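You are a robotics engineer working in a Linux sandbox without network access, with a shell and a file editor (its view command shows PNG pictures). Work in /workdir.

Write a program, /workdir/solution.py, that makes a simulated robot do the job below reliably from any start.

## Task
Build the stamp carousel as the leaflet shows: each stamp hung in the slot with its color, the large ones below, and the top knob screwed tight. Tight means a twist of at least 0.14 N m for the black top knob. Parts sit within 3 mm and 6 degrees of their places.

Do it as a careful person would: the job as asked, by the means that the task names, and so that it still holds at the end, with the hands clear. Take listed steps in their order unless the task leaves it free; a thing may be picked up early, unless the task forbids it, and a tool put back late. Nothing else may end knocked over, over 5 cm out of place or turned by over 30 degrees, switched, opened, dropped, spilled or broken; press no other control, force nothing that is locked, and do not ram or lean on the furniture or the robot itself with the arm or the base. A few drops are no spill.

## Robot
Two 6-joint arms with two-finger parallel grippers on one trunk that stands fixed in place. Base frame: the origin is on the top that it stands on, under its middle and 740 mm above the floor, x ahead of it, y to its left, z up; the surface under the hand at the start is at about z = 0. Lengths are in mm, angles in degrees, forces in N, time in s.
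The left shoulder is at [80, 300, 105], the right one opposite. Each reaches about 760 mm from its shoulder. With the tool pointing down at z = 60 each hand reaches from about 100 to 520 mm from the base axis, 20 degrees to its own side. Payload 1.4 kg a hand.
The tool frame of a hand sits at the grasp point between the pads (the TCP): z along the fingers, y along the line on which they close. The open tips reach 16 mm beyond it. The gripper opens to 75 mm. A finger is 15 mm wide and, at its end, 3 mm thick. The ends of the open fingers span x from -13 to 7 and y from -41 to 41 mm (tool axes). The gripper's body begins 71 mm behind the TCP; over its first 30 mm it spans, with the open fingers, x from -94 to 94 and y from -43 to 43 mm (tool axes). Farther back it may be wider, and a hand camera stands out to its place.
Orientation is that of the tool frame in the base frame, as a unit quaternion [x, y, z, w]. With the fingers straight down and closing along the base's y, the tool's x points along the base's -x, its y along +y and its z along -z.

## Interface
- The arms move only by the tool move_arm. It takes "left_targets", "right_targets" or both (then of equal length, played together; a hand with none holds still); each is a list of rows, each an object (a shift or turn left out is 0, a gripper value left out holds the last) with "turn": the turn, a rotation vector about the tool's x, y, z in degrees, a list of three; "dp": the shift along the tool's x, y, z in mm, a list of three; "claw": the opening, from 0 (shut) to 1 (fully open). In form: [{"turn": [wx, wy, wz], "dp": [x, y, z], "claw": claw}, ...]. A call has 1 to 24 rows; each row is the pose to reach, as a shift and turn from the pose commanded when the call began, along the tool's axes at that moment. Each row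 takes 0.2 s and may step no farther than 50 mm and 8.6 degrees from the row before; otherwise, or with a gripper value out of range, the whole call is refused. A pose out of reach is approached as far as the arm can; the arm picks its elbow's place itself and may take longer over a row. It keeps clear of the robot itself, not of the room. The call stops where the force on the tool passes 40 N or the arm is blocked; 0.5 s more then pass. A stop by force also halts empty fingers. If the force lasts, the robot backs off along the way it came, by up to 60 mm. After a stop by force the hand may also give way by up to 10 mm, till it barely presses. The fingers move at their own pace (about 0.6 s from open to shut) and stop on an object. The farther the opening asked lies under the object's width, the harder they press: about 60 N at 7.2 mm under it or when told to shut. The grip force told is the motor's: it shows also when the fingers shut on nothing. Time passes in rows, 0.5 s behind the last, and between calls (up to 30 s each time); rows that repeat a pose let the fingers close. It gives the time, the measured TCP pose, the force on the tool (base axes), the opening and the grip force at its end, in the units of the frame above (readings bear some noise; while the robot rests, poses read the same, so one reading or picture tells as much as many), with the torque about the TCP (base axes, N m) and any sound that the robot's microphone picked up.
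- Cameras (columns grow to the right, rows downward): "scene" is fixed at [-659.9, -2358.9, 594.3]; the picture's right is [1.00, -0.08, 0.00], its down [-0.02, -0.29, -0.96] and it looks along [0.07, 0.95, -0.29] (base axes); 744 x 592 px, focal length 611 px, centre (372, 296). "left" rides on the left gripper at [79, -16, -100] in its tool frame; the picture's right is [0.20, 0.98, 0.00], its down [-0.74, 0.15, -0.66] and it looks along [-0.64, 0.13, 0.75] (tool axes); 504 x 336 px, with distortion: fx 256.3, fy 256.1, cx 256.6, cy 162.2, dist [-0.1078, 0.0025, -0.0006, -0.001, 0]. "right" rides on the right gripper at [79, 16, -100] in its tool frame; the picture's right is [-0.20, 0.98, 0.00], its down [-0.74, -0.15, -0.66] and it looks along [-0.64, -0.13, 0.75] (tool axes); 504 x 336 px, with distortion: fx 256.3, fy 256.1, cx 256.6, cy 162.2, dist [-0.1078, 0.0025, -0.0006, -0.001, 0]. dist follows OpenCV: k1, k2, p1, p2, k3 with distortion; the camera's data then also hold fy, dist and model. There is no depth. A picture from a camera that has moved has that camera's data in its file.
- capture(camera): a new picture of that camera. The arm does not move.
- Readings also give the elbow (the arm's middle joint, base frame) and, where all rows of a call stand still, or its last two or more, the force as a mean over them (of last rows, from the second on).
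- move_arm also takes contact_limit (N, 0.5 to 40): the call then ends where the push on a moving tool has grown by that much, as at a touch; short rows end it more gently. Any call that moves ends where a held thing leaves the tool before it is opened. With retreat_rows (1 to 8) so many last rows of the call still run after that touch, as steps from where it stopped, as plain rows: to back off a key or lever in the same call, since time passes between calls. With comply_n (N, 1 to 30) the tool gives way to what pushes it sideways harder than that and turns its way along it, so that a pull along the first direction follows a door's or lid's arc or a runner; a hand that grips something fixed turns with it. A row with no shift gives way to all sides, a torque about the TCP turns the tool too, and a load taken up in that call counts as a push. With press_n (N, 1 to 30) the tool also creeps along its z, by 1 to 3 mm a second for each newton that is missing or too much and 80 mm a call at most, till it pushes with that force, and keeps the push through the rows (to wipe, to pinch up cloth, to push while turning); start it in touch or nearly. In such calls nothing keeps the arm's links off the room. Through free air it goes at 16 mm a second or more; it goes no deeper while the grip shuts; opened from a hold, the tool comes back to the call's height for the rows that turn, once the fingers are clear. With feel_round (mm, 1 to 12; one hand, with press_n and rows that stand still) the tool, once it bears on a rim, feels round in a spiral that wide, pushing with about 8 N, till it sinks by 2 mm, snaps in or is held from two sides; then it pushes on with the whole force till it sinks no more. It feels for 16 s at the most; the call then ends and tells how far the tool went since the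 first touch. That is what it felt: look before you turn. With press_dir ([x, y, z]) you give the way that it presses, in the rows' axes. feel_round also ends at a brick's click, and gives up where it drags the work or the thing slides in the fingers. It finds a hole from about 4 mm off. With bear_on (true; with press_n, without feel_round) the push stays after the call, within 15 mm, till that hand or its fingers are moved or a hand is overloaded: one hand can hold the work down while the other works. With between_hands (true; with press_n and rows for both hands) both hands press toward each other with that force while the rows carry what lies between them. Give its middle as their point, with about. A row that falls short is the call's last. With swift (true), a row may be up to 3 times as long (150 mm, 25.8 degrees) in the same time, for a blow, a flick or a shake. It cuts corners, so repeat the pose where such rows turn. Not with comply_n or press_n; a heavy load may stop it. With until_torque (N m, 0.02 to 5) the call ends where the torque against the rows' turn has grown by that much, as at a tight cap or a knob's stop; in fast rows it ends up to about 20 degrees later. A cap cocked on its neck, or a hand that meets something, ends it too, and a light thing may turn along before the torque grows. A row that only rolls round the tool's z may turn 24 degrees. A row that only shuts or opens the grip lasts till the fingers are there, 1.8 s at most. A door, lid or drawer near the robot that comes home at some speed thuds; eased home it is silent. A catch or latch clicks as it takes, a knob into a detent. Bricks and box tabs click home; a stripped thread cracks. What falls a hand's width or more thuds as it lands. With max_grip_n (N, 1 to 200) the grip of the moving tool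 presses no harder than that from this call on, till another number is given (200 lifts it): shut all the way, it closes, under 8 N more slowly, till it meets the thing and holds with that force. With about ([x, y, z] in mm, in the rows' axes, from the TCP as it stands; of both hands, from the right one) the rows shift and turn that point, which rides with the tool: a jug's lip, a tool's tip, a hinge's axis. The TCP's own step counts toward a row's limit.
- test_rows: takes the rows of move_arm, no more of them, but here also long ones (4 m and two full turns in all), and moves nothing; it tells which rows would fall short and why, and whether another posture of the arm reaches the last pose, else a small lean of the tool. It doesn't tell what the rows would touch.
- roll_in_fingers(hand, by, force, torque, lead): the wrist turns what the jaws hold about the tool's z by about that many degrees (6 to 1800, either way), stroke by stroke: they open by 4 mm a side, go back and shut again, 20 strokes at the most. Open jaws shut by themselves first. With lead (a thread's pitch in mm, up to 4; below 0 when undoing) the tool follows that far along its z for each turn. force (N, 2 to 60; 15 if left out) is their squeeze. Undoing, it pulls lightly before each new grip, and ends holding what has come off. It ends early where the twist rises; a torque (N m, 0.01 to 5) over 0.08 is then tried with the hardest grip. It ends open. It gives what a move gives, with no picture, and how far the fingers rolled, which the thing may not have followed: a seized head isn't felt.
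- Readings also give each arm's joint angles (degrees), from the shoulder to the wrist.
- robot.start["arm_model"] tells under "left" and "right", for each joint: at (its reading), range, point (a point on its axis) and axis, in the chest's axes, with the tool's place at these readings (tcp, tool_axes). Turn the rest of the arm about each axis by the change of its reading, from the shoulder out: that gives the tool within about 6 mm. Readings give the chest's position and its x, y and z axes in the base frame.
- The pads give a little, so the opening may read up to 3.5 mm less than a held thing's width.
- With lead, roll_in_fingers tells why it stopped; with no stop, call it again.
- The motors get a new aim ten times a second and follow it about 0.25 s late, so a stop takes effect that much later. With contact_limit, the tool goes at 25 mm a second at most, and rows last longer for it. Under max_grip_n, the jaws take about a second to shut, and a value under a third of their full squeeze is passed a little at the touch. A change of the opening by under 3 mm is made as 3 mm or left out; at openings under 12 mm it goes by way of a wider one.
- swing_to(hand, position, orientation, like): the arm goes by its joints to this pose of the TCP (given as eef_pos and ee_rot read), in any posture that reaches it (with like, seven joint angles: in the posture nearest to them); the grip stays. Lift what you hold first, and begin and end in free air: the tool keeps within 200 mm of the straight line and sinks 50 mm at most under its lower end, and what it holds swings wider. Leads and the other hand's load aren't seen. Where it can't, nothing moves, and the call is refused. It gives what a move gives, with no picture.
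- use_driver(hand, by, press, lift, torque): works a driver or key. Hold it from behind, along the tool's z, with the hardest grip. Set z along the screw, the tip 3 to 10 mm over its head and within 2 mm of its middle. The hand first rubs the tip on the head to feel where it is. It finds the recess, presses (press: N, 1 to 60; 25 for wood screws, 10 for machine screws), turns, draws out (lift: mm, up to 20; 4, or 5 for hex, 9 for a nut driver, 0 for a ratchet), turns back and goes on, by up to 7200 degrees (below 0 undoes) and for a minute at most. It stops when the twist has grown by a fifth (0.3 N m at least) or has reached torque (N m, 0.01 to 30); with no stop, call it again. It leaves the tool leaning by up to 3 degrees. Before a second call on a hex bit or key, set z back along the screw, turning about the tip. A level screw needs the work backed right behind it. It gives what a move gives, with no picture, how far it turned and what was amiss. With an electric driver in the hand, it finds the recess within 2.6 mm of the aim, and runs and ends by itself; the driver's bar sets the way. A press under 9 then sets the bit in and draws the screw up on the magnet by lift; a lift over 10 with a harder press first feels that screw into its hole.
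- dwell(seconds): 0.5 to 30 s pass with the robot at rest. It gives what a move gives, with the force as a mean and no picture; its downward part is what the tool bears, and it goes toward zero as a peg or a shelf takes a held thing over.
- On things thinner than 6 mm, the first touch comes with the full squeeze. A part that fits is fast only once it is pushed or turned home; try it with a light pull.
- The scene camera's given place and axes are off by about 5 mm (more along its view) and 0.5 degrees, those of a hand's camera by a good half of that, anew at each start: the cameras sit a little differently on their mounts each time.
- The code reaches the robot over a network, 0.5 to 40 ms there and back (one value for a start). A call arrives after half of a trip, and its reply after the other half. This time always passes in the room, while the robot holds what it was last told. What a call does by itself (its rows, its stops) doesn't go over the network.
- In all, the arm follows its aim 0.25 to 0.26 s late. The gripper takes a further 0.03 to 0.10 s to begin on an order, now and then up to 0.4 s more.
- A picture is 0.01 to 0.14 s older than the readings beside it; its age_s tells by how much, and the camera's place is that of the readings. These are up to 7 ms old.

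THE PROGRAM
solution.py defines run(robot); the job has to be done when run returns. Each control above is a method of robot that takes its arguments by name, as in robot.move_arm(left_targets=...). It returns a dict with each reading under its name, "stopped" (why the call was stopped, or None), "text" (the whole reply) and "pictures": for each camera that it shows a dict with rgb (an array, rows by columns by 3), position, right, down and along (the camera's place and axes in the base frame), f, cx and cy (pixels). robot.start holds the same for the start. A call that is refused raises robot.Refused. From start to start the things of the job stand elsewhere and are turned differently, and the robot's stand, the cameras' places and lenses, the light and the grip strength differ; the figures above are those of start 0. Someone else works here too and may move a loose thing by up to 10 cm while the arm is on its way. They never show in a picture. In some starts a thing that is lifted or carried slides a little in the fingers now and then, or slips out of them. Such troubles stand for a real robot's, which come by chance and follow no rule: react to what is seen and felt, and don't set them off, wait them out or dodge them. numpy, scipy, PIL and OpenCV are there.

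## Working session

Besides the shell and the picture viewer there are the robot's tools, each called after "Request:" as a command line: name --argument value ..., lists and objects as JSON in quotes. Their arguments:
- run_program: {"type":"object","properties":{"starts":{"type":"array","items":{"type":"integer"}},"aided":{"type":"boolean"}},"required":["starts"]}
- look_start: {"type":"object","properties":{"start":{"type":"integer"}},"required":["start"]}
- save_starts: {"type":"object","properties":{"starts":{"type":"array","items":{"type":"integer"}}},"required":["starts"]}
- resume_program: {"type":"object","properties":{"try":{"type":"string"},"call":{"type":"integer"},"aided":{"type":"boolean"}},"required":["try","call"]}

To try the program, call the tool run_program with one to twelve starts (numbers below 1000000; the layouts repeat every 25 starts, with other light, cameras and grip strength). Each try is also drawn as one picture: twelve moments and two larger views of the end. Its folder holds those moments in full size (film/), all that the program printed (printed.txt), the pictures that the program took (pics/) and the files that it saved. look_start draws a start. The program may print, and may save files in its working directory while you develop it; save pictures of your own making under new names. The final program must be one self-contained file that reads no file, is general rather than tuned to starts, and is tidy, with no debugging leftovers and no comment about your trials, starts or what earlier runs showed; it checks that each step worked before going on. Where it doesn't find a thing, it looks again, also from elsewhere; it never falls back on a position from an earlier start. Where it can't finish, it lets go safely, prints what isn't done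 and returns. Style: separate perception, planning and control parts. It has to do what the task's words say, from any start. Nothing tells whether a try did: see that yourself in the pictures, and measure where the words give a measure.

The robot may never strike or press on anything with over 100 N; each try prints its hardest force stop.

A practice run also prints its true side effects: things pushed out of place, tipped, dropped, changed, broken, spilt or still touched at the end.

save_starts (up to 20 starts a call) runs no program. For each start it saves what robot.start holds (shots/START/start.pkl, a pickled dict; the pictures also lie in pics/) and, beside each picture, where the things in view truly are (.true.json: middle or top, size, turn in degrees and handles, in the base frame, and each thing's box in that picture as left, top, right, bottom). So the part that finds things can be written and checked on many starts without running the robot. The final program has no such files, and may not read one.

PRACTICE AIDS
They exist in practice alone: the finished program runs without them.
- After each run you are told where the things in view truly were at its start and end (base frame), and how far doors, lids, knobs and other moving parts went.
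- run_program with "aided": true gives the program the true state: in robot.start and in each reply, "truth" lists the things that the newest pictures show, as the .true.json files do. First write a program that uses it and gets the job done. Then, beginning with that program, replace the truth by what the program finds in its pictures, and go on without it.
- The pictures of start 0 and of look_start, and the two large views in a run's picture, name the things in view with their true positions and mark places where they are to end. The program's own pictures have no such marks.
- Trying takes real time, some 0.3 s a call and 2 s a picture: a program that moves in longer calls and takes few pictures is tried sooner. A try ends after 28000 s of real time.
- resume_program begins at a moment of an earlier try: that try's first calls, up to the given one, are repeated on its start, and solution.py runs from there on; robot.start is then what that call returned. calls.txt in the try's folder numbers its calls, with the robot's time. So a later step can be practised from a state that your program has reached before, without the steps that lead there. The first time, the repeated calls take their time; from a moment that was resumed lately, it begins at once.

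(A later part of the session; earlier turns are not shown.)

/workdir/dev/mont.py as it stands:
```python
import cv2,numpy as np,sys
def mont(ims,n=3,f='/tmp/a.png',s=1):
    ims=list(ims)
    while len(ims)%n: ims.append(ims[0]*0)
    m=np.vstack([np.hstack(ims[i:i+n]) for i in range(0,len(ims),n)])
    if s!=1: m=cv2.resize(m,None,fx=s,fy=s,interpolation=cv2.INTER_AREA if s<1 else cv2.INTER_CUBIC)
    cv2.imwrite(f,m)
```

```bash
cd /workdir; cat src/m_*.py; cat dev/tail.py; cat dev/lib.py dev/p2.py dev/pv.py dev/ed.py
```

```text
# ======================================================================================
# The job
# ======================================================================================

class Unfinished(Exception):
    """The job cannot go on."""


class Job(Fitter):
    LOOSE_KINDS = [kind for kind in SHAPES if kind not in WHEELS and kind != "foot"]

    def __init__(self, robot):
        super().__init__(robot)
        self.lenses = {hand: self.look(arm, robot.start) for hand, arm in self.arms.items()}

    @property
    def stretch(self):
        """The range of y in which the kit may lie."""
        return self.scene.pose[1, 3] + np.array([-450, 560]) if self.scene.one("foot") else (-700, 1100)

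    def raise_hands(self):
        for arm in self.arms.values():
            arm.synchronize()
            place = arm.pose[:3, 3]
            arm.slide(tool_pose([*place[:2], 265], heading(place - arm.model.base[:3, 3]), 33), speed=25, end="roughly")

    def look_round(self, views):
        """Adds pictures of the whole table from above, and finds the wheels and the foot on the way."""
        points = table_grid((20, 545), (-700, 1100), 26).reshape(-1, 3) + 20 * UP
        reach = {hand: np.linalg.norm(points - arm_base(hand)[:3, 3], axis=1) for hand in SIDES}
        needs = {hand: np.where(points[:, 1] * side > -60, 2.5, 1.0) * (reach[hand] > 70) * (reach[hand] < 740)
                 for hand, side in SIDES.items()}
        for hand in list(SIDES) * 3:
            arm, need, (low, high) = self.arms[hand], needs[hand], self.stretch
            need *= (points[:, 1] > low) & (points[:, 1] < high)
            wheels = [wheel.centre for wheel in self.scene.parts if wheel.kind in WHEELS and wheel.resting]
            if hand not in self.planner.hands:
                need += sum(4.0 * (np.linalg.norm(points - wheel, axis=1) < 90) for wheel in wheels)
            space, new = self.planner.space(hand, floor=POST_TOP + 7), []
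            chosen, needs[hand] = choose_lookouts(space, self.lenses[hand], points, need, 6)
            for joints in chosen:
                with suppress(Trouble):
                    if arm.opening > 2 * SHUT:
                        arm.grip(SHUT)
                    self.travel(arm, arm.model.tool(joints), "roughly")
                    new.append(self.look(arm))
            views += new
            self.scene.find_wheels(new)
            self.scene.discover(views, ["foot"], self.stretch, 0.66)

    def find_missing(self, views):
        """Finds the parts in these pictures, with a close look wherever one may be."""
        visited = []
        for attempt in range(9):
            leads = self.scene.discover(views, self.LOOSE_KINDS, self.stretch, 0.7)
            leads = [lead for lead in leads if all(np.linalg.norm(lead - old) > 45 for old in visited)]
            if not self.scene.missing() or not leads:
                break
            visited.append(leads[0])
            for side in range(2):
                with suppress(Trouble):
                    views.append(self.look_closely(leads[0] + 30 * UP))
                    self.scene.review(views[-1])
        self.scene.discover(views, self.LOOSE_KINDS, self.stretch, 0.58)

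    def survey(self):
        views = list(self.lenses.values())
        self.scene.find_wheels(views)
        self.raise_hands()
        for attempt in range(2):
            self.look_round(views)
            if self.scene.one("foot"):
                self.find_missing(views)
            if not self.scene.missing():
                break
        if not all(self.scene.one(kind) for kind in ("foot", *WHEELS)):
            raise Unfinished("the foot and both wheels were not all found")
        self.scene.read_colors(views)

    def read_label(self, stamp):
        stamp.inspected += 1
        view = self.look_closely(stamp.pose[:3, 3] + 12 * UP, stamp.pose[:3, 1])
        if not self.scene.refind([view], stamp, 20, 0.66):
            self.confirm(view, stamp)
        self.scene.review(view, skip=stamp)

    def search(self, part):
        """Looks for a lost part around the place where it was last known."""
        centre, views = part.pose[:3, 3] * [1, 1, 0] + 20 * UP, []
        for shift in [np.zeros(3)] * 2 + list(circle(110, count=5)):
            with suppress(Trouble):
                views.append(self.look_closely(centre + shift))
                self.scene.review(views[-1])
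                if self.scene.refind(views[-2:], part, 130 + np.linalg.norm(shift), 0.66):
                    return
        self.look_round(views)
        if not self.scene.refind(views, part, 500, 0.66):
            part.abandoned = True
            raise Trouble(f"the {part} was not found")

    def advance(self, parts, plan):
        """Does the next thing that one of these parts needs; plan chooses among those on the table."""
        if not any(self.scene.held_by(arm) for arm in self.arms.values()):
            for part in parts:
                if part.lost:
                    return self.search(part)
                if not part.resting and part.kind in STAMPS:
                    return self.perform(self.planner.reseat(part))
                if not part.resting:
                    return self.inspect(part)
                if part.kind in STAMPS and part.label < 0.6 and part.inspected < 3:
                    return self.read_label(part)
        return self.perform(plan(parts))

    def perform(self, step):
        if step.cost == np.inf:
            raise Unfinished("no hand can do the next step")
        {"take": self.take, "table": self.leave, "post": self.thread, "slot": self.hang, "turn": self.turn}[step.action](step)

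    def persist(self, pending, act, patience):
        """Acts on the parts that pending lists until there are none, and tries again after trouble."""
        troubles = 0
        for attempt in range(5 * patience):
            parts = [part for part in pending() if not part.abandoned]
            if not parts or troubles > patience:
                return
            try:
                act(parts)
            except Trouble as trouble:
                print(f"Trying again: {trouble}.")
                troubles += 1
                self.planner.shun()
                for arm in self.arms.values():
                    self.notice_loss(arm)

    def make_room(self):
        """Moves what stands too near the post, before the large wheel comes over it."""
        def pending():
            return [part for part in self.scene.parts if not part.fitted and part.kind != "large wheel"
                    and (not part.resting or self.planner.in_the_way(part))]

        self.persist(pending, lambda parts: self.advance(parts[:1], self.planner.clear_away), 8)

    def fit(self, kind, plan):
        def pending():
            return [part for part in self.scene.all_of(kind) if not part.fitted]

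        self.persist(pending, lambda parts: self.advance(parts, plan), 6 + 2 * COUNTS[kind])
        if kind in SEATS and (pending() or kind in self.scene.missing()):
            raise Unfinished(f"the {kind} could not be fitted")

    def build(self):
        self.survey()
        for kind in SEATS:
            if kind == "large wheel":
                self.make_room()
            self.fit(kind, self.planner.thread)
            if kind in CARRIES:
                self.fit(CARRIES[kind], self.planner.hang)
        knob = self.scene.one("knob")
        self.persist(lambda: [knob] * (not knob.tight),
                     lambda parts: self.tighten(knob) if knob.fitted else self.advance(parts, self.planner.thread), 6)

    def finish(self):
        """Puts down what is still held, clears the hands, and tells what is not done."""
        for arm in self.arms.values():
            self.persist(lambda: [part for part in [self.scene.held_by(arm)] if part],
                         lambda parts: self.leave(self.planner.clear_away(parts)), 3)
        for arm in self.arms.values():
            with suppress(Trouble):
                self.park(arm)
        undone = [f"{part} not fitted" for part in self.scene.parts if not part.fitted]
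        undone += [f"{kind} not found" for kind in self.scene.missing()]
        undone += ["knob not tight"] * (not any(part.tight for part in self.scene.parts))
        print("Not done: " + ", ".join(undone) + "." if undone else "The carousel is built and its knob is tight.")


def run(robot):
    job = Job(robot)
    try:
        job.build()
    except (Unfinished, Trouble) as reason:
        print(f"Stopping: {reason}.")
    job.finish()


# ---- development tail ----
import pickle as _pk, time as _tm, os as _os, sys as _sys
np.set_printoptions(precision=1, suppress=True, linewidth=170)
class _Rec:
    def __init__(s, robot): s._r = robot; s.start = robot.start; s.Refused = robot.Refused; s.n = 0; s.pics = 0; s.clock = 0; s.truth = {}
    def __getattr__(s, n):
        if n.startswith('__'): raise AttributeError(n)
        def f(**k):
            r = getattr(s._r, n)(**k); s.n += 1; s.pics += n == 'capture'; s.clock = r.get('clock', s.clock)
            for t in r.get('truth') or []: s.truth[t['name']] = t
            if r.get('stopped'): _log('   STOP', r['stopped'][:150])
            snd = {x: r[x] for x in r if 'sound' in x or 'heard' in x}
            if snd: _log('   SOUND', snd)
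            return r
        return f
    def __getstate__(s): return {}
_R = None; _F = open('trace.txt', 'w')
def _log(*a): print(f'[{_R.n} p{_R.pics} {_R.clock:.0f}s]', *a, file=_F, flush=True)
def _wrap(cls, name, pre=None, post=None):
    f = getattr(cls, name)
    def g(s, *a, **k):
        if pre: pre(s, *a, **k)
        r = f(s, *a, **k)
        if post: post(r, s, *a, **k)
        return r
    setattr(cls, name, g)
def _tilt(g): return np.arctan2(-g[2, 0], -g[2, 2]) / RAD
def _state(job):
    lenses, job.lenses = job.lenses, {h: copy.copy(v) for h, v in job.lenses.items()}
    for v in job.lenses.values(): v.rgb = v.light = None
    _os.makedirs('st', exist_ok=True); _pk.dump(job, open(f'st/{_R.n}.pkl', 'wb')); job.lenses = lenses
_wrap(Job, 'advance', lambda s, *a: _state(s)); _wrap(Job, 'tighten', lambda s, *a: _state(s))
_wrap(Job, 'perform', lambda s, st: _log(st.action.upper(), st.hand, st.part, f'cost {st.cost:.1f}', '' if st.grasp is None else f'tilt {_tilt(st.grasp):.0f} way {st.way} ang {st.angle}', '' if st.pose is None else st.pose[:3, 3]))
_wrap(Job, 'look_round', None, lambda r, s, v: _log('round', len(v), s.planner.hands, [(str(p), p.pose[:2, 3]) for p in s.scene.parts]))
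_wrap(Job, 'look_closely', lambda s, p, f=None: _log('  close look', p))
_wrap(Job, 'survey', None, lambda r, s: _log('SURVEY', *[f'{p}{p.pose[:2, 3].round()}{yaw_of(p.pose):.0f}/{p.label:.1f}' for p in s.scene.parts], s.scene.missing()))
for _n in ('read_label', 'search', 'inspect'): _wrap(Job, _n, lambda s, p, _n=_n: _log(_n.upper(), p))
_wrap(Job, 'close_on', None, lambda r, s, a, p, pose: _log('  width', a.opening))
_wrap(Job, 'look_at_slot', None, lambda r, s, a, p, o: _log('  slot', r))
_wrap(Job, 'is_caught', lambda s, a, p: _log('  tapped in', p.pose[:3, 3] - s.scene.pose[:3, 3]), lambda r, s, a, p: _log('  caught', r, p.pose[:3, 3] - s.scene.pose[:3, 3]))
_wrap(Job, 'screw', None, lambda r, s, a, k, *x: _log('  screw', r, k.pose[:3, 3] - s.scene.pose[:3, 3], a.torque))
_wrap(Job, 'twist_harder', None, lambda r, s, a, k, idle: _log('  twist', r, idle))
_wrap(Job, 'release', lambda s, a, o: _log('  release at', s.scene.held_by(a).pose[:3, 3] - s.scene.pose[:3, 3]))
_wrap(Planner, 'shun', lambda s: _sys.exc_info()[1] and _log('  TROUBLE', _sys.exc_info()[1]))
_fits = []
_fs = fit_shape
def fit_shape(*a, **k):
    r = _fs(*a, **k); _fits.append(r); del _fits[:-20]; return r
def _best(): return f'sup {max((f.support for f in _fits), default=0):.2f} n {_fits[-1].samples if _fits else 0} x{len(_fits)}'
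def _held(s, v, p, *a): _fits.clear(); s._o = p.place.offset
_wrap(Scene, 'measure_held', _held, lambda r, s, v, p, *a: _log('  held', r, _best(), to_twist(inverse(s._o) @ p.place.offset), f'label {p.label:.1f}', _err(p)))
_wrap(Scene, 'measure', lambda *a: _fits.clear(), lambda r, s, v, p: _log('  seen', _best(), r is not None and to_twist(inverse(p.pose) @ r), f'label {p.label:.1f}'))
_wrap(Scene, 'measure_wheel', _held, lambda r, s, v, p: _log('  wheel', r, _best(), p.place.offset[:3, 3], f'yaw {yaw_of(p.pose):.1f} lean {lean_of(p.pose):.1f}'))
_wrap(Scene, 'measure_hung', lambda *a: _fits.clear(), lambda r, s, v, p: _log('  hung', r and round(r, 2), _best(), to_twist(inverse(s.seat_of(p)) @ p.pose), _hungerr(s, p)))
_wrap(Scene, 'measure_threaded', lambda *a: _fits.clear(), lambda r, s, v, p: _log('  threaded', r, _best(), p.place.offset[:3, 3]))
_wrap(Scene, 'refind', lambda s, v, p, *a: setattr(s, '_p', p.pose), lambda r, s, v, p, *a: _log('  refind', p, a, r, (p.pose - s._p)[:2, 3], f'{wrap(yaw_of(p.pose) - yaw_of(s._p)):.0f} label {p.label:.1f}'))
_wrap(Scene, 'discover', None, lambda r, s, v, kinds, st, least: len(kinds) > 1 and _log('  discover', len(v), least, s.missing(), [x[:2].round() for x in r[:3]]))
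def _true(p):
    n = {'large wheel': 'large stamp wheel', 'small wheel': 'small stamp wheel'}.get(p.kind, str(p))
    return _R.truth.get(n) or next((t for k, t in _R.truth.items() if all(w in k for w in str(p).split())), None)
def _slid(r, a, *poses, speed=10, end='rest'):
    if VERBOSE:
        job = _JOB[0]; p = job.scene.held_by(a)
        _log('     slide', end, 'miss', (a.pose - poses[-1])[:3, 3], 'part', p and (p.pose - job.scene.pose)[:3, 3], 'strain', a.strain)
_wrap(Arm, 'slide', None, _slid)
_JOB = []
_wrap(Job, 'build', lambda s: _JOB.append(s))
def _halt(s, *a):
    if UNTIL and _R.n > UNTIL: raise SystemExit
_wrap(Job, 'advance', _halt)
VERBOSE = _os.path.exists('/workdir/dev/VERBOSE'); UNTIL = int(open('/workdir/dev/UNTIL').read()) if _os.path.exists('/workdir/dev/UNTIL') else 0
def _err(p):
    t = _true(p)
    return f"yawerr {wrap(yaw_of(p.pose) - t['yaw']):.0f} lean {lean_of(p.pose):.0f}/{t['tilt']}" if t and p.kind in STAMPS else ''
def _hungerr(s, p):
    t, w = _true(p), _true(s.wheel_for(p))
    if not (t and w): return ''
    d = np.subtract(t['centre'], w['centre']); n = WHEELS[s.wheel_for(p).kind]
    return f"TRUE yaw {wrap(t['yaw'] - 90 - w['yaw'], 360 / n[1]):.0f} out {np.hypot(*d[:2]) - n[0] + SEAT_INSET:.1f}"
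_REC = []
def _look(r, s, arm, reply=None): r.index = _R.pics if reply is None else 0; r.opening = arm.opening; r.truth = dict(_R.truth)
_wrap(Hands, 'look', None, _look)
def _record(name):
    def pre(s, v, p, *a):
        kept, s.map.sightings = s.map.sightings, []
        shapes = [q.shape for q in s.parts]
        for q in s.parts: q.shape = None
        with open('rec.pkl', 'ab') as f: _pk.dump((name, v.index, v.model.hand, v.joints, v.sense, v.opening, s, s.parts.index(p), bool(a and a[0]), v.truth), f)
        s.map.sightings = kept
        for q, sh in zip(s.parts, shapes): q.shape = sh
    _wrap(Scene, name, pre)
for _n in ('measure_held', 'measure_wheel', 'measure_hung', 'measure', 'measure_threaded'): _record(_n)
_run = run
def run(robot):
    global _R
    _R = _Rec(robot); t0 = _tm.time()
    try:
        if RESUME:
            job = _pk.load(open(RESUME, 'rb')); job.robot = _R; _R.n = int(_os.path.basename(RESUME)[:-4])
            for a in job.arms.values(): a.robot = _R
            Job.survey = lambda s: None
            if not job.scene.one('large wheel').resting: Job.make_room = lambda s: None
            try: job.build()
            except (Unfinished, Trouble) as reason: print(f"Stopping: {reason}.")
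            job.finish()
        else: _run(_R)
    except SystemExit: pass
    except Exception:
        import traceback; open('crash.txt', 'w').write(traceback.format_exc()); print('CRASH', *traceback.format_exc().splitlines()[-4:])
    finally: print(f'calls {_R.n} pics {_R.pics} clock {_R.clock:.0f} real {_tm.time() - t0:.0f} cpu {_tm.process_time():.0f}')
import glob,pickle,os,sys
import numpy as np
np.set_printoptions(precision=2,suppress=True,linewidth=170)
for _f in sorted(glob.glob('/workdir/src/[a-y]_*.py')): exec(compile(open(_f).read(),_f,'exec'))
from mont import mont
def draw(view,items,box=None,s=4,flip=True):
    im=np.clip((view.rgb[...,::-1]/255)**.8*255,0,255).astype(np.uint8)
    if box is None: x0,y0,w,h=0,0,504,336
    else: x0,y0,w,h=[int(b) for b in box]
    im=cv2.warpAffine(im,np.array([[s,0,-x0*s],[0,s,-y0*s]],float),(int(w*s),int(h*s)),flags=cv2.INTER_CUBIC)
    for shape,pose,col in items:
        for p in outline(view,shape,pose).pixels:
            cv2.circle(im,tuple(np.rint((p-[x0,y0])*s*16).astype(int)),16 if s>2 else 6,col,-1,cv2.LINE_AA,4)
    return cv2.rotate(im,cv2.ROTATE_180) if flip else im
def around(view,shape,pose,size=330,pad=10):
    p=np.concatenate([view.project(apply(pose,s.points)) for s in shape.solids+shape.marks]); c=(p.min(0)+p.max(0))/2; w=int((p.max(0)-p.min(0)).max()+2*pad)
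    return cv2.resize(draw(view,[(shape,pose,(255,255,0))],(c[0]-w/2,c[1]-w/2,w,w),size/w),(size,size))
def load(start,run='018'):
    D,T=pickle.load(open(f'/workdir/runs/{run}_start{start}/survey.pkl','rb')); M=Map()
    V=[View(d['picture'],M.models[d['hand']],d['joints'],d['sense'],d['opening']) for d in D]
    return M,V,T
def sheet(ims,cols,name='/tmp/a.png'):
    ims=list(ims)
    while len(ims)%cols: ims.append(np.zeros_like(ims[0]))
    cv2.imwrite(name,np.vstack([np.hstack(ims[i:i+cols]) for i in range(0,len(ims),cols)]))
class _Rec: pass
sys.modules['sol']=sys.modules[__name__]
def picture(run,index):
    import json
    fs=[f for f in sorted(glob.glob(run+'/pics/*.png'),key=lambda f:int(f.split('/')[-1].split('_')[0])) if not f.split('/')[-1].startswith('000')]
    f=fs[index-1]; d=json.load(open(f[:-3]+'json')); d['rgb']=cv2.imread(f)[...,::-1]; return d
def records(pattern,names=None):
    for run in sorted(glob.glob(f'/workdir/runs/{pattern}')):
        if not os.path.exists(run+'/rec.pkl'): continue
        f=open(run+'/rec.pkl','rb')
        while True:
            try: name,index,hand,joints,sense,opening,S,k,flag,truth=pickle.load(f)
            except EOFError: break
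            if names and name not in names: continue
            for q in S.parts: q.shape=SHAPES[q.kind]
            yield dict(run=run,name=name,index=index,S=S,part=S.parts[k],flag=flag,truth=truth,view=lambda a=(run,index),b=(S.map.models[hand],joints,sense,opening):View(picture(*a),*b))
def true_of(T,p):
    n={'large wheel':'large stamp wheel','small wheel':'small stamp wheel'}.get(p.kind,str(p))
    return T.get(n) or next((t for k,t in T.items() if all(w in k for w in str(p).split())),None)
from p1 import *
def tilt_of(g): return np.arctan2(-g[2,0],-g[2,2])/RAD
def sim(S,verbose=False):
    A={h:FakeArm(h,S.map.models[h]) for h in SIDES}; P=Planner(S,A); log=[]; t0=time.time()
    def travel(a,tool,op):
        for o in A.values():
            if o is not a and abs(o.joints-parked(o.hand)).max()>3:
                if P.route(o,parked(o.hand)) is None: log.append('NOPARK')
                o.joints=parked(o.hand)
        q=a.model.joints(tool); a.opening=op
        t=time.time(); r=P.route(a,q)
        if r is None: log.append(f'NOROUTE{a.joints.round()}{q.round()}')
        elif len(r)>1.5*len(joint_line(a.joints,q)) or time.time()-t>.7: log.append(f'<{len(r)}/{len(joint_line(a.joints,q))} {time.time()-t:.1f}s>')
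        a.joints=q; P.last=(a.hand,tool)
    def do(st,wheel=None):
        if st.cost==np.inf: log.append('STUCK'); raise StopIteration
        a=A[st.hand]; p=st.part; g=GRIPS[p.kind]
        log.append(f"{st.action[:2]}{st.hand[0].upper()}{st.cost:.1f}"+(f"[{str(p)[:9]} t{tilt_of(st.grasp):.0f}"+(f" w{st.way}" if st.way else '')+"]" if st.action=='take' else ''))
        if st.action=='take':
            travel(a,lifted(p.pose@st.grasp,*WAYS[st.way][:2]),g.opening); p.place=Attached(a,inverse(st.grasp)); a.opening=g.width
        elif st.action=='table':
            travel(a,lifted(st.pose@st.grasp,*WAYS[st.way][:2]),g.width); p.place=Place(st.pose); log[-1]+='RELAY'
        elif st.action=='post':
            travel(a,S.pose@standing(0,0,POST_HOVER,yaw_of(st.pose))@st.grasp,g.width); p.place=Attached(S,standing(0,0,SEATS[p.kind],yaw_of(st.pose))); p.fitted=True; a.opening=g.opening
            if st.pose[2,3]>SEATS[p.kind]+1: log[-1]+=f"drop{st.pose[2,3]-SEATS[p.kind]:.0f}"
        elif st.action=='slot':
            an=P.notch(wheel,p)*15; travel(a,wheel.pose@slot_pose(wheel.kind,an,*SLOT_HOVER)@st.grasp,g.width); p.place=Attached(wheel,slot_pose(wheel.kind,an)); p.fitted=True
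            a.joints=a.model.joints(shifted(p.pose@st.grasp,28*UP)); a.opening=g.narrow_opening
        elif st.action=='turn':
            travel(a,shifted(p.pose@st.grasp,28*UP),g.narrow_opening); wheel.place.offset=wheel.place.offset@standing(0,0,0,st.angle); a.joints=a.model.joints(shifted(p.pose@st.grasp,28*UP)); log[-1]+=f'TURN{st.angle}'
    try:
        for k in SEATS:
            p=S.one(k)
            if p is None: continue
            if k=='large wheel':
                for o in S.parts:
                    while o is not p and not o.fitted and (not o.resting or P.in_the_way(o)): log.append('CLEAR'); do(P.clear_away([o]))
            while not p.fitted and len(log)<120: do(P.thread([p]))
            if k in CARRIES:
                while (left:=[s for s in S.all_of(CARRIES[k]) if not s.fitted]) and len(log)<120: do(P.hang(left),p)
        st=P.stroke(S.one('knob')); log.append(f'stroke {st.hand} {st.cost:.1f} {st.angle} t{tilt_of(st.grasp):.0f}')
    except StopIteration: pass
    print(f'{time.time()-t0:.0f}s',P.hands,' '.join(log))
def fresh(s):
    if os.path.exists(f'/tmp/scene{s}.pkl'): S=pickle.load(open(f'/tmp/scene{s}.pkl','rb'))
    else: S=pickle.load(open(min(glob.glob(sorted(glob.glob(f'/workdir/runs/*_start{s}/st'))[-1]+'/*'),key=lambda f:int(f.split('/')[-1][:-4])),'rb')).scene
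    for p in S.parts: p.__dict__={**Part(p.kind,p.place).__dict__,**{k:v for k,v in p.__dict__.items() if k in('color','dots','label')}}
    return S
if __name__=='__main__':
    for s in map(int,sys.argv[1:]):
        print(s,end=' '); sim(fresh(s))
import sys,glob,cv2,numpy as np
run=glob.glob(f'/workdir/runs/{sys.argv[1]}*')[0]
fs=[f for f in sorted(glob.glob(run+'/pics/*.png'),key=lambda f:int(f.split('/')[-1].split('_')[0])) if not f.split('/')[-1].startswith('000')]
args=sys.argv[2:]; cols=3; s=1
if args[0].startswith('c'): cols=int(args[0][1:]); args=args[1:]
if args[0].startswith('s'): s=float(args[0][1:]); args=args[1:]
ims=[]
for a in args:
    im=cv2.rotate(cv2.imread(fs[int(a)-1]),cv2.ROTATE_180); im=(255*(im/255)**.8).astype(np.uint8)
    im=cv2.resize(im,None,fx=s,fy=s,interpolation=cv2.INTER_CUBIC if s>=1 else cv2.INTER_AREA)
    cv2.putText(im,'p'+a+fs[int(a)-1].split('_')[-1][0],(4,14),0,.5,(0,0,255),1); ims.append(im)
while len(ims)%cols: ims.append(ims[0]*0)
cv2.imwrite('/tmp/a.png',np.vstack([np.hstack(ims[i:i+cols]) for i in range(0,len(ims),cols)]))
import glob
def sub(old,new,count=1):
    hits=[f for f in sorted(glob.glob('/workdir/src/*.py'))+['/workdir/dev/tail.py'] if old in open(f).read()]
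    n=sum(open(f).read().count(old) for f in hits)
    if n==0 or (count and n!=count): print('!! FAILED',n,repr(old[:70])); return
    for f in hits:
        s=open(f).read(); open(f,'w').write(s.replace(old,new))
```

```bash
cd /workdir/runs/026_start11; ls; cat printed.txt | cut -c1-200; grep -n -B7 "TROUBLE" trace.txt | cut -c1-190 | head -120
```

```text
calls.txt
film
film.png
pics
printed.txt
rec.pkl
solution.py
st
trace.txt
Trying again: the large green stamp is not in its slot.
Trying again: stopped in row 6 (right hand): the held thing left the tool; the commanded pose is now the measured one.
Trying again: out of reach.
Trying again: the large pink stamp is not in its slot.
Trying again: the large pink stamp is not in its slot.
Trying again: the fingers did not get round the large yellow stamp.
Trying again: the large blue stamp is not in its slot.
Trying again: stopped in row 6 (right hand): the held thing left the tool; the commanded pose is now the measured one.
Trying again: the short sleeve was not found.
Stopping: the short sleeve could not be fitted.
Not done: small wheel not fitted, knob not fitted, collar not fitted, small green stamp not fitted, short sleeve not fitted, small blue stamp not fitted, small black stamp not fitted, small red stamp 
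calls 540 pics 152 clock 1078 real 405 cpu 73
74-[197 p57 392s] SLOT left large green stamp cost 0.2 tilt 25 way 0 ang 0.0 
75-[200 p58 399s]   held True sup 0.75 n 151 x6 [-0.2 -0.5  0.4 -0.5  0.3 -0.2] label 11.3 yawerr -1 lean 0/0
76-[200 p58 399s]   wheel True sup 0.95 n 130 x1 [-0.6  2.4 83.3] yaw -29.8 lean 0.1
77-[200 p58 399s]   slot [  0.9 -34.8   9.9  -0.4   0.   -0.4]
78-[202 p59 403s]   held True sup 0.81 n 81 x6 [ 0.1 13.6  0.7 13.5 -0.4  0.3] label 9.2 yawerr -1 lean 14/1
79-[202 p59 403s]   wheel True sup 0.96 n 189 x1 [-0.2  1.6 84. ] yaw -29.8 lean 0.1
80-[202 p59 403s]   slot [ 1.1 13.   9.9 13.7 -0.8  0.2]
81:[203 p59 406s]   TROUBLE the large green stamp is not in its slot
--
126-[263 p76 517s]   wheel True sup 0.90 n 230 x1 [ 0.6  0.7 84.8] yaw -26.5 lean 1.6
127-[263 p76 517s]   hung 0.61 sup 0.75 n 81 x1 [ 0.3  0.2 -0.3 -0.   0.3  2.4] TRUE yaw -1 out -0.4
128-[263 p76 517s] TAKE right large red stamp cost 0.9 tilt 25 way 0 ang 0.0 [204.8  67.8   0. ]
129-[270 p77 536s]   seen sup 0.86 n 169 x1 [ 0.6  0.1  0.2  0.1  0.2 -0.4] label 3.2
130-[272 p77 541s]   width 21.6
131-[273 p77 544s]    STOP stopped in row 6 (right hand): the held thing left the tool; the commanded pose is now the measured one
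132-[274 p77 544s]   release at [-130.3  235.2   74.9]
133:[276 p77 547s]   TROUBLE stopped in row 6 (right hand): the held thing left the tool; the commanded pose is now the measured one
--
141-[288 p80 567s] SLOT right large red stamp cost 0.6 tilt 11 way 0 ang 0.0 
142-[292 p81 577s]   held True sup 0.78 n 84 x6 [-0.7  1.9  1.4  0.9 -0.1  0.5] label 0.6 yawerr 1 lean 1/1
143-[292 p81 577s]   wheel True sup 1.00 n 124 x1 [ 0.4 -0.9 84.5] yaw -26.3 lean 0.8
144-[292 p81 577s]   slot [ -0.2 -34.5  13.    0.2  -0.   -0. ]
145-[294 p82 580s]   held True sup 0.77 n 35 x6 [ -0.1  -0.1   0.1  -0.1   0.1 180. ] label 1.0 yawerr -179 lean 1/1
146-[294 p82 580s]   wheel True sup 0.86 n 188 x1 [ 0.6 -0.1 84.4] yaw -27.5 lean 1.5
147-[294 p82 580s]   slot [   0.1   -0.4    9.     0.     1.1 -178.8]
148:[295 p82 583s]   TROUBLE out of reach
--
181-[342 p94 684s] TURN right large pink stamp cost 0.1 tilt 25 way 0 ang 0.0 
182-[345 p95 689s]   wheel True sup 0.87 n 236 x1 [-1.5 -0.4 83.5] yaw -28.1 lean 1.0
183-[345 p95 689s]   hung 2.28 sup 0.76 n 83 x1 [-0.7 -4.1 -0.1  0.3 -0.5 -0. ] TRUE yaw 4 out 4.4
184-[347 p95 694s]   width 21.6
185-[349 p96 696s]   held True sup 0.69 n 51 x6 [-4.8  0.8 -0.2  0.4  2.7  1.4] label 13.2 yawerr -4 lean 3/1
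186-[349 p96 696s]   wheel True sup 0.89 n 205 x1 [-0.9 -0.4 84.1] yaw -28.2 lean 0.3
187-[349 p96 696s]   slot [-5.   0.1  3.8  1.   2.4  1.6]
188:[350 p96 698s]   TROUBLE the large pink stamp is not in its slot
189-[350 p96 698s] SLOT right large pink stamp cost 1.6 tilt 22 way 0 ang 0.0 
190-[353 p97 702s]   held True sup 0.82 n 148 x2 [ 2.6 -0.6  0.5 -0.3 -1.9  3. ] label 13.2 yawerr -1 lean 2/2
191-[353 p97 702s]   wheel True sup 0.93 n 215 x1 [-1.5 -0.  84. ] yaw -29.1 lean 0.3
192-[353 p97 702s]   slot [  3.2 -38.   12.1  -0.4  -1.7   4.2]
193-[355 p98 706s]   held True sup 0.74 n 52 x6 [-2.2 -0.4  0.1 -0.5  2.3 -2.7] label 13.3 yawerr -4 lean 2/0
194-[355 p98 706s]   wheel True sup 0.89 n 216 x1 [-1.  -0.5 83.9] yaw -29.1 lean 0.2
195-[355 p98 706s]   slot [-5.1 -0.  10.9 -0.3  2.6 -2.7]
196:[356 p98 708s]   TROUBLE the large pink stamp is not in its slot
--
202-[361 p100 717s]   wheel True sup 0.92 n 230 x1 [-0.6  0.8 83.9] yaw -26.7 lean 0.3
203-[361 p100 717s]   slot [-3.  -1.4 11.7 -0.1  0.5 -1.7]
204-[362 p100 720s]   release at [-60.9  32.3  42.7]
205-[365 p101 722s]   wheel True sup 0.87 n 236 x1 [-1.2  0.  84.2] yaw -25.9 lean 1.0
206-[365 p101 722s]   hung 0.35 sup 0.72 n 79 x1 [-0.3 -0.2  0.  -0.5 -0.1 -1.4] TRUE yaw -2 out 0.4
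207-[365 p101 722s] TAKE left large yellow stamp cost 2.1 tilt 40 way 0 ang 0.0 [207.5 150.7   0. ]
208-[370 p102 733s]   seen sup 0.87 n 158 x1 [ 0.1 -0.9 -0.4 -0.2 -0.2  0.7] label 6.3
209:[373 p102 741s]   TROUBLE the fingers did not get round the large yellow stamp
--
214-[382 p104 759s] SLOT right large blue stamp cost 0.4 tilt 25 way 0 ang 0.0 
215-[386 p105 771s]   held True sup 0.85 n 150 x2 [-0.4  0.   0.5  0.2 -0.3 -1.5] label 10.1 yawerr -2 lean 1/1
216-[386 p105 771s]   wheel True sup 0.92 n 197 x1 [ 0.2 -2.  84.2] yaw -26.2 lean 0.7
217-[386 p105 771s]   slot [  0.6 -34.9   9.1  -0.   -0.1  -1.5]
218-[388 p106 775s]   held True sup 0.73 n 48 x6 [ 4.2  0.6 -0.2  0.6 -3.7 -2.4] label 10.1 yawerr -3 lean 4/1
219-[388 p106 775s]   wheel True sup 0.83 n 180 x1 [ 0.2 -1.8 84.3] yaw -27.3 lean 0.8
220-[388 p106 775s]   slot [ 5.7  0.6  8.9  0.9 -3.9 -1.2]
221:[389 p106 778s]   TROUBLE the large blue stamp is not in its slot
--
268-[449 p122 895s]   wheel True sup 0.92 n 143 x1 [-2.9 -0.8 84. ] yaw -116.8 lean 0.2
269-[449 p122 895s]   hung 0.65 sup 0.77 n 137 x1 [ 0.6  2.4  0.   2.3 -0.2 -2.6] TRUE yaw -2 out 1.7
270-[449 p122 895s] TAKE right short sleeve cost 0.9 tilt 33 way 0 ang 0.0 [ 357.5 -294.2    0. ]
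271-[454 p123 908s]   seen sup 0.89 n 123 x1 [-0.2 -0.1  0.1 -0.   0.1 -3.9] label 0.0
272-[456 p123 914s]   width 20.4
273-[457 p123 916s]    STOP stopped in row 6 (right hand): the held thing left the tool; the commanded pose is now the measured one
274-[458 p123 917s]   release at [  24.9 -131.2   75.4]
275:[460 p123 918s]   TROUBLE stopped in row 6 (right hand): the held thing left the tool; the commanded pose is now the measured one
--
286-[475 p128 936s]   refind short sleeve (np.float64(240.0), 0.66) False [0. 0.] 0 label 0.0
287-[475 p128 936s]   close look [ 269.8 -359.9   20. ]
288-[478 p129 939s]   refind short sleeve (np.float64(240.0), 0.66) False [0. 0.] 0 label 0.0
289-[478 p129 939s]   close look [ 392.7 -399.8   20. ]
290-[481 p130 942s]   refind short sleeve (np.float64(240.0), 0.66) False [0. 0.] 0 label 0.0
291-[538 p152 1069s] round 29 ['left', 'right'] [('small wheel', array([ 418.1, -461.4])), ('large wheel', array([ 331. , -164.8])), ('foot', array([ 333.9, -164. ])), ('knob', array([ 477. 
292-[538 p152 1069s]   refind short sleeve (500, 0.66) False [0. 0.] 0 label 0.0
293:[538 p152 1069s]   TROUBLE the short sleeve was not found
```

```bash
cd /workdir; sed -n 128,150p runs/026_start11/trace.txt | cut -c1-200; python3 dev/pv.py 026_start11 c3 58 59 78 95 96 106 124 125 126
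```

```text
[263 p76 517s] TAKE right large red stamp cost 0.9 tilt 25 way 0 ang 0.0 [204.8  67.8   0. ]
[270 p77 536s]   seen sup 0.86 n 169 x1 [ 0.6  0.1  0.2  0.1  0.2 -0.4] label 3.2
[272 p77 541s]   width 21.6
[273 p77 544s]    STOP stopped in row 6 (right hand): the held thing left the tool; the commanded pose is now the measured one
[274 p77 544s]   release at [-130.3  235.2   74.9]
[276 p77 547s]   TROUBLE stopped in row 6 (right hand): the held thing left the tool; the commanded pose is now the measured one
[276 p77 547s] SEARCH large red stamp
[276 p77 547s]   close look [203.3  71.4  20. ]
[279 p78 551s]   refind large red stamp (np.float64(130.0), 0.66) True [5.5 4. ] 6 label 0.9
[279 p78 551s] TAKE right large red stamp cost 0.9 tilt 12 way 0 ang 0.0 [208.8  75.3   0. ]
[283 p79 557s]   seen sup 0.87 n 120 x1 [ 1.6 -0.5 -1.4 -0.1  0.1 -0.2] label 1.1
[286 p79 565s]   width 21.6
[288 p80 567s]   held True sup 0.79 n 116 x6 [ 0.5 -1.3 -0.3 -0.8 -0.3  2.2] label 2.3 yawerr 0 lean 1/0
[288 p80 567s] SLOT right large red stamp cost 0.6 tilt 11 way 0 ang 0.0 
[292 p81 577s]   held True sup 0.78 n 84 x6 [-0.7  1.9  1.4  0.9 -0.1  0.5] label 0.6 yawerr 1 lean 1/1
[292 p81 577s]   wheel True sup 1.00 n 124 x1 [ 0.4 -0.9 84.5] yaw -26.3 lean 0.8
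[292 p81 577s]   slot [ -0.2 -34.5  13.    0.2  -0.   -0. ]
[294 p82 580s]   held True sup 0.77 n 35 x6 [ -0.1  -0.1   0.1  -0.1   0.1 180. ] label 1.0 yawerr -179 lean 1/1
[294 p82 580s]   wheel True sup 0.86 n 188 x1 [ 0.6 -0.1 84.4] yaw -27.5 lean 1.5
[294 p82 580s]   slot [   0.1   -0.4    9.     0.     1.1 -178.8]
[295 p82 583s]   TROUBLE out of reach
[295 p82 583s] TABLE right large red stamp cost 5.1 tilt 12 way 0 ang 0.0 [140.  -98.8   0. ]
[298 p83 594s]   held True sup 0.80 n 138 x4 [   0.6    0.6   -0.5    1.5    0.2 -178.7] label 0.7 yawerr -1 lean 1/1
```

View /tmp/a.png

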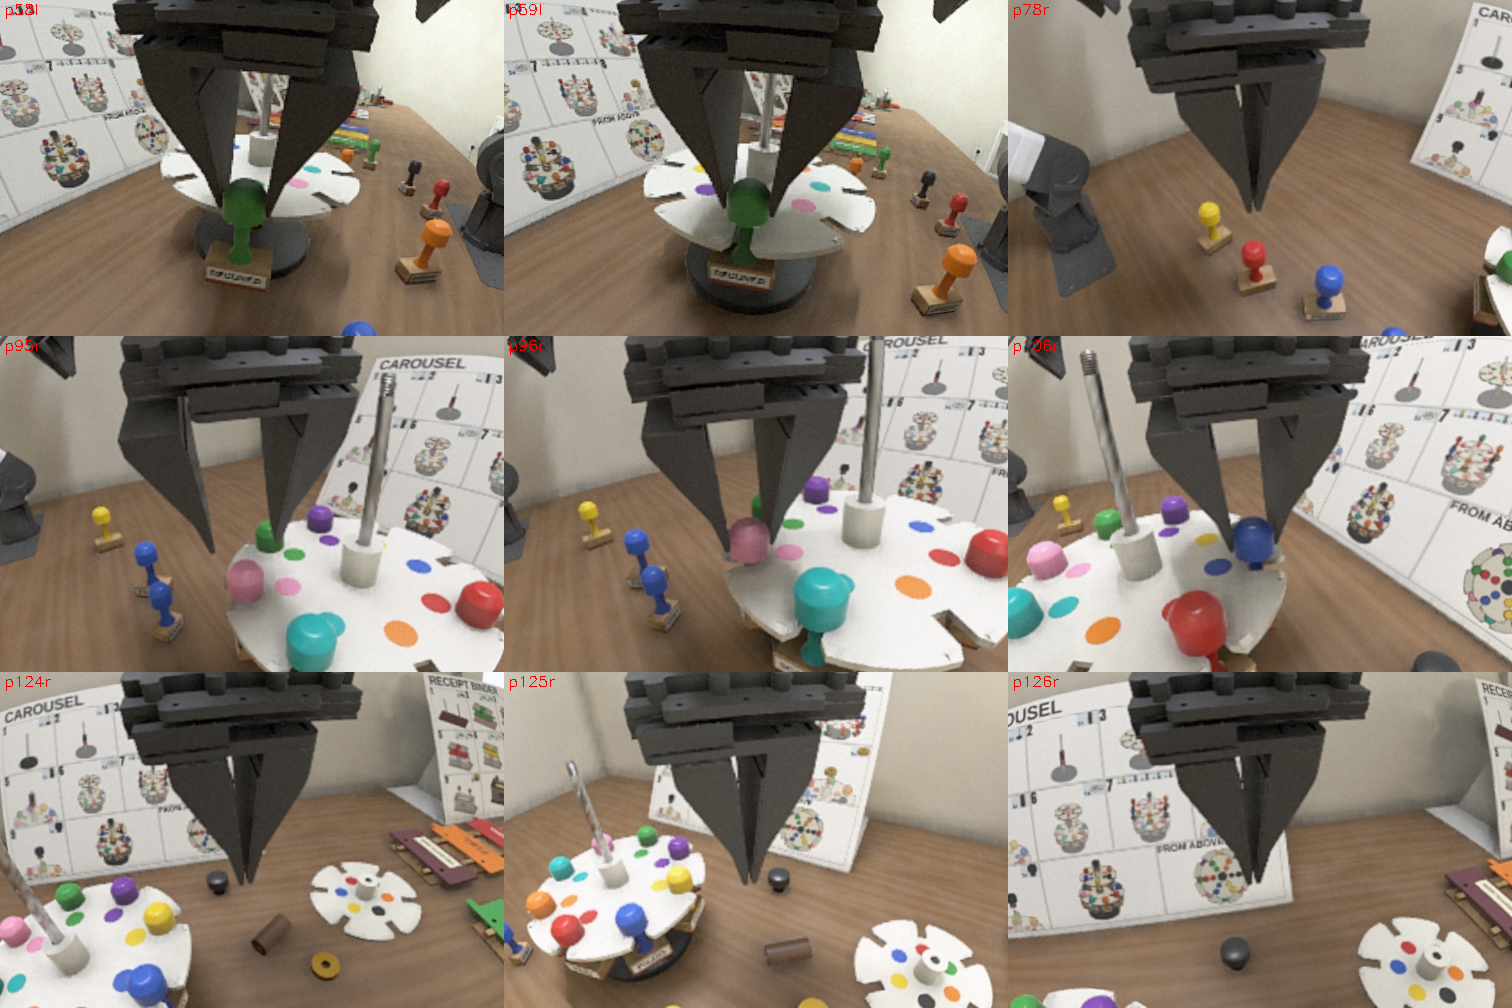

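```bash
cd /workdir/runs; grep -l "left the tool" */printed.txt */trace.txt 2>/dev/null; grep -B3 -A1 "STOP.*left the tool" */trace.txt | cut -c1-170 | head -40; ls 026_start1/film | head -20; ls 026_start1/pics | tail -4; for d in 02[0-6]*; do echo $d $(grep -c width $d/trace.txt 2>/dev/null); done | tr '\n' ' '
```

```text
015_start6/printed.txt
026_start11/printed.txt
026_start11/trace.txt
026_start11/trace.txt-[263 p76 517s] TAKE right large red stamp cost 0.9 tilt 25 way 0 ang 0.0 [204.8  67.8   0. ]
026_start11/trace.txt-[270 p77 536s]   seen sup 0.86 n 169 x1 [ 0.6  0.1  0.2  0.1  0.2 -0.4] label 3.2
026_start11/trace.txt-[272 p77 541s]   width 21.6
026_start11/trace.txt:[273 p77 544s]    STOP stopped in row 6 (right hand): the held thing left the tool; the commanded pose is now the measured one
026_start11/trace.txt-[274 p77 544s]   release at [-130.3  235.2   74.9]
--
026_start11/trace.txt-[449 p122 895s] TAKE right short sleeve cost 0.9 tilt 33 way 0 ang 0.0 [ 357.5 -294.2    0. ]
026_start11/trace.txt-[454 p123 908s]   seen sup 0.89 n 123 x1 [-0.2 -0.1  0.1 -0.   0.1 -3.9] label 0.0
026_start11/trace.txt-[456 p123 914s]   width 20.4
026_start11/trace.txt:[457 p123 916s]    STOP stopped in row 6 (right hand): the held thing left the tool; the commanded pose is now the measured one
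026_start11/trace.txt-[458 p123 917s]   release at [  24.9 -131.2   75.4]
00_0s.png
01_57s.png
02_97s.png
03_161s.png
04_276s.png
05_388s.png
06_606s.png
07_792s.png
08_978s.png
09_1207s.png
10_1413s.png
11_1703s.png
889_left.json
889_left.png
897_left.json
897_left.png
020_start6 021_start6 0 022_start6 25 023_start6 0 024_start6 0 025_start1 3 025_start11 4 025_start22 3 025_start7 4 026_start1 54 026_start11 18 026_start22 63 026_start7 3 
```

```bash
cd /workdir/runs; grep -h "TRUE" 02[3-6]*/trace.txt | sed 's/.*TRUE yaw //' | tr '\n' ';' | cut -c1-2500; echo; grep -h "  held" 02[3-6]*/trace.txt | awk '{print}' | grep -v "lean [0-9]/[0-3]$" | grep lean | cut -c1-150 | head -30
```

```text
-2 out -0.6;0 out -0.4;1 out 0.6;0 out 0.7;-3 out 0.2;-2 out 0.9;5 out -0.3;5 out -0.3;2 out -0.8;0 out -0.0;0 out -0.3;0 out -0.3;0 out -0.3;1 out 1.1;0 out 0.0;0 out 0.5;-1 out -0.4;-2 out -0.0;-1 out -0.5;1 out -0.3;1 out -0.3;0 out -0.7;15 out -0.5;-2 out 0.3;-1 out -0.1;-1 out -0.4;-2 out -0.0;4 out 4.4;4 out 4.4;-2 out 0.4;1 out 0.4;-2 out -0.7;0 out 0.4;4 out 0.8;-2 out 1.7;0 out 0.5;-1 out 0.1;-1 out 0.1;2 out 0.4;0 out -0.3;-3 out 0.2;0 out 0.4;0 out 2.4;0 out 0.7;0 out -0.3;0 out -0.3;0 out -0.4;3 out 0.0;1 out 0.8;12 out 386.1;2 out 0.2;-1 out -0.4;14 out 385.1;-1 out 385.1;8 out 125.1;-1 out -0.4;0 out -0.4;

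[415 p1 863s]   held True sup 0.85 n 85 x1 [ 0.7 -0.2 -0.7  1.   1.4 -0.9] label 0.0 lean 1.7 true (2, 221.0, np.float64(221.2))
[424 p2 883s]   held True sup 0.73 n 84 x6 [-5.   1.9  0.8  1.6  4.1  1. ] label 0.0 lean 4.3 true (1, 114.0, np.float64(112.3))
[202 p59 403s]   held True sup 0.81 n 81 x6 [ 0.1 13.6  0.7 13.5 -0.4  0.3] label 9.2 yawerr -1 lean 14/1
[205 p60 410s]   held True sup 0.83 n 106 x6 [ -0.1 -13.3   2.5 -13.    0.3   0. ] label 12.6 yawerr 0 lean 13/14
[336 p92 672s]   held True sup 0.84 n 160 x2 [-0.1 -3.7  0.1 -3.8  0.2  0.2] label 10.9 yawerr -1 lean 4/4
[392 p107 782s]   held True sup 0.83 n 149 x1 [-3.7 -0.9  0.1 -0.7  3.7  3.3] label 10.1 yawerr -0 lean 4/4
```

```bash
cd /workdir/runs/026_start22; grep -n -A75 "TAKE.*long sleeve" trace.txt | cut -c1-130 | awk 'NR<12 || /TROUBLE|POST|TAKE|TABLE|tapped|caught|release|threaded/ || NR%5==0' | head -60; grep -n -B3 "TROUBLE" trace.txt | grep -v "held True" | cut -c1-200 | tail -32
```

```text
33:[122 p42 234s] TAKE left long sleeve cost 0.5 tilt 60 way 0 ang 0.0 [494.2  38.6   0. ]
34-[126 p43 245s]   seen sup 0.95 n 103 x1 [ 0.1 -0.2 -1.8  0.3 -0.1  0. ] label 0.0
35-[129 p43 252s]   width 21.1
36-[131 p44 254s]   held True sup 1.00 n 107 x1 [ 0.7 -0.2  0.1 -0.1 -0.5  0.7] label 0.0 
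37-[131 p44 254s] POST left long sleeve cost 0.2 tilt 60 way 0 ang 0.0 [ 0.  0. 18.]
38-[133 p45 259s]   held True sup 1.00 n 106 x1 [ 0.  -0.1  0.  -0.2 -0.1  0.3] label 0.0 
39-[137 p46 266s]   held True sup 1.00 n 107 x1 [ 0.   0.1  0.   0.1 -0.3 -1.1] label 0.0 
40-[141 p47 273s]   held True sup 0.99 n 107 x1 [-0.3  0.  -0.   0.1  0.8 -1.6] label 0.0 
41-[145 p48 280s]   held True sup 0.94 n 107 x1 [ 0.1  0.1 -0.   0.2  0.   0.1] label 0.0 
42-[149 p49 287s]   held True sup 0.94 n 107 x1 [-0.  -0.1  0.  -0.3 -0.1  0.9] label 0.0 
43-[153 p50 295s]   held True sup 0.93 n 107 x1 [-0.1  0.1 -0.   0.2  0.3  0.7] label 0.0 
47-[169 p54 324s]   held True sup 0.95 n 107 x1 [ 0.1 -0.   0.  -0.1 -0.2 -0. ] label 0.0 
52-[189 p59 361s]   held True sup 0.93 n 106 x1 [ 0.1 -0.  -0.  -0.1 -0.3 -0.3] label 0.0 
55-[198 p61 378s]   TROUBLE the long sleeve did not go on the post
56-[198 p61 378s] POST left long sleeve cost 0.2 tilt 61 way 0 ang 0.0 [ 0.  0. 18.]
57-[200 p62 382s]   held True sup 0.99 n 106 x1 [-0.   0.  -0.   0.   0.  -0.2] label 0.0 
62-[220 p67 418s]   held True sup 0.95 n 106 x1 [ 0.   0.   0.  -0.  -0.2 -0.1] label 0.0 
67-[240 p72 454s]   held True sup 0.97 n 106 x1 [-0.2  0.1 -0.   0.1  0.2  0.1] label 0.0 
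72-[260 p77 491s]   held True sup 0.99 n 105 x1 [ 0.1 -0.   0.  -0.  -0.   0.1] label 0.0 
74-[265 p78 500s]   TROUBLE the long sleeve did not go on the post
75-[265 p78 500s] POST left long sleeve cost 0.3 tilt 65 way 0 ang 0.0 [ 0.  0. 18.]
77-[271 p80 512s]   held True sup 0.99 n 106 x1 [-0.   0.1  0.   0.1 -0.   0.1] label 0.0 
82-[291 p85 548s]   held True sup 0.97 n 106 x1 [ 0.1 -0.   0.   0.  -0.1  0. ] label 0.0 
87-[311 p90 584s]   held True sup 0.99 n 106 x1 [-0.1  0.1  0.   0.1  0.2 -0. ] label 0.0 
92-[331 p95 620s]   held True sup 0.95 n 105 x1 [-0.   0.   0.  -0.  -0.1 -0. ] label 0.0 
93-[332 p95 622s]   TROUBLE the long sleeve did not go on the post
94-[332 p95 622s] POST left long sleeve cost 1.9 tilt 67 way 0 ang 0.0 [ 0.  0. 18.]
97-[342 p98 641s]   held True sup 1.00 n 105 x1 [ 0.2 -0.1  0.  -0.2 -0.5  0.7] label 0.0 
102-[362 p103 677s]   held True sup 0.97 n 105 x1 [-0.   0.  -0.  -0.1 -0.1  0.1] label 0.0 
103-[364 p103 681s]   tapped in [ -1.7   0.6 206.6]
104-[367 p103 686s]   caught True [ -1.5  -0.9 209.7]
106-[373 p104 703s]   release at [-2.5  1.8 20.4]
107-[375 p105 704s]   threaded True sup 0.96 n 160 x1 [-1.8  1.3 20.2]
108-[376 p105 707s] TAKE left small blue stamp cost 4.5 tilt 25 way 0 ang 0.0 [452.6 252.2   0. ]
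--
93:[332 p95 622s]   TROUBLE the long sleeve did not go on the post
--
116-[392 p109 738s] TAKE left large wheel cost 3.3 tilt 46 way 0 ang 0.0 [463.3 465.1   0. ]
117-[396 p110 744s]   seen sup 0.15 n 255 x1 False label 0.0
118-[396 p110 744s]   refind large wheel (125, 0.66) False [0. 0.] 0 label 0.0
119:[396 p110 744s]   TROUBLE the large wheel is not where it was
--
177-[494 p135 920s]   hung 0.9 sup 0.78 n 135 x1 [-1.   2.1 -0.2  1.   0.4 -3.6] TRUE yaw -1 out 0.1
178-[494 p135 920s] TAKE left large orange stamp cost 2.1 tilt 33 way 2 ang 0.0 [ 39.4 446.6   0. ]
179-[499 p136 932s]   seen sup 0.95 n 154 x1 [-3.5  1.8 -1.1 -1.2  0.9  0.5] label 1.1
180:[502 p136 937s]   TROUBLE row 8 (row 8: the arm would meet the robot's body; short by 3.0 mm and 0.0 degrees)
--
325-[707 p188 1333s]   wheel True sup 0.88 n 163 x1 [ -1.6   0.2 158.4] yaw 51.0 lean 0.0
326-[707 p188 1333s]   slot [ -0.2  -0.4   5.7  -0.1  -0.4 178.9]
327:[708 p188 1336s]   TROUBLE out of reach
--
393-[799 p212 1512s]   wheel True sup 0.95 n 155 x1 [ -0.5   1.1 158.1] yaw 2.1 lean 0.0
394-[799 p212 1512s]   slot [-5.8  1.8  6.6  1.8  5.   1.4]
395:[800 p212 1514s]   TROUBLE the small yellow stamp is not in its slot
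--
404-[807 p215 1525s]   wheel True sup 0.95 n 157 x1 [ -0.8   0.7 158.4] yaw -0.0 lean 0.1
405-[807 p215 1525s]   slot [-5.4  0.4  6.7  1.1  3.5  1.3]
406:[808 p215 1527s]   TROUBLE the small yellow stamp is not in its slot
--
459-[878 p235 1649s]   threaded True sup 0.86 n 94 x1 [ -1.3  -0.5 188.4]
460-[879 p235 1650s] TAKE left knob cost 1.1 tilt 33 way 0 ang 0.0 [127.3 424.4   0. ]
461-[884 p236 1663s]   seen sup 0.84 n 99 x1 [-0.7  1.4 -2.4 -0.1 -0.2 -0.9] label 0.0
462:[887 p236 1666s]   TROUBLE row 2 (row 2: the arm would meet the robot's body; short by 4.0 mm and 0.0 degrees)
463-[887 p236 1666s] TAKE left knob cost 1.5 tilt 33 way 0 ang 0.0 [127.3 424.4   0. ]
464-[892 p237 1677s]   seen sup 0.98 n 99 x1 [-0.3  1.1  0.3 -0.2  0.   0.8] label 0.0
465:[895 p237 1682s]   TROUBLE row 5 (row 5: the arm would meet the robot's body; short by 4.0 mm and 0.0 degrees)
```

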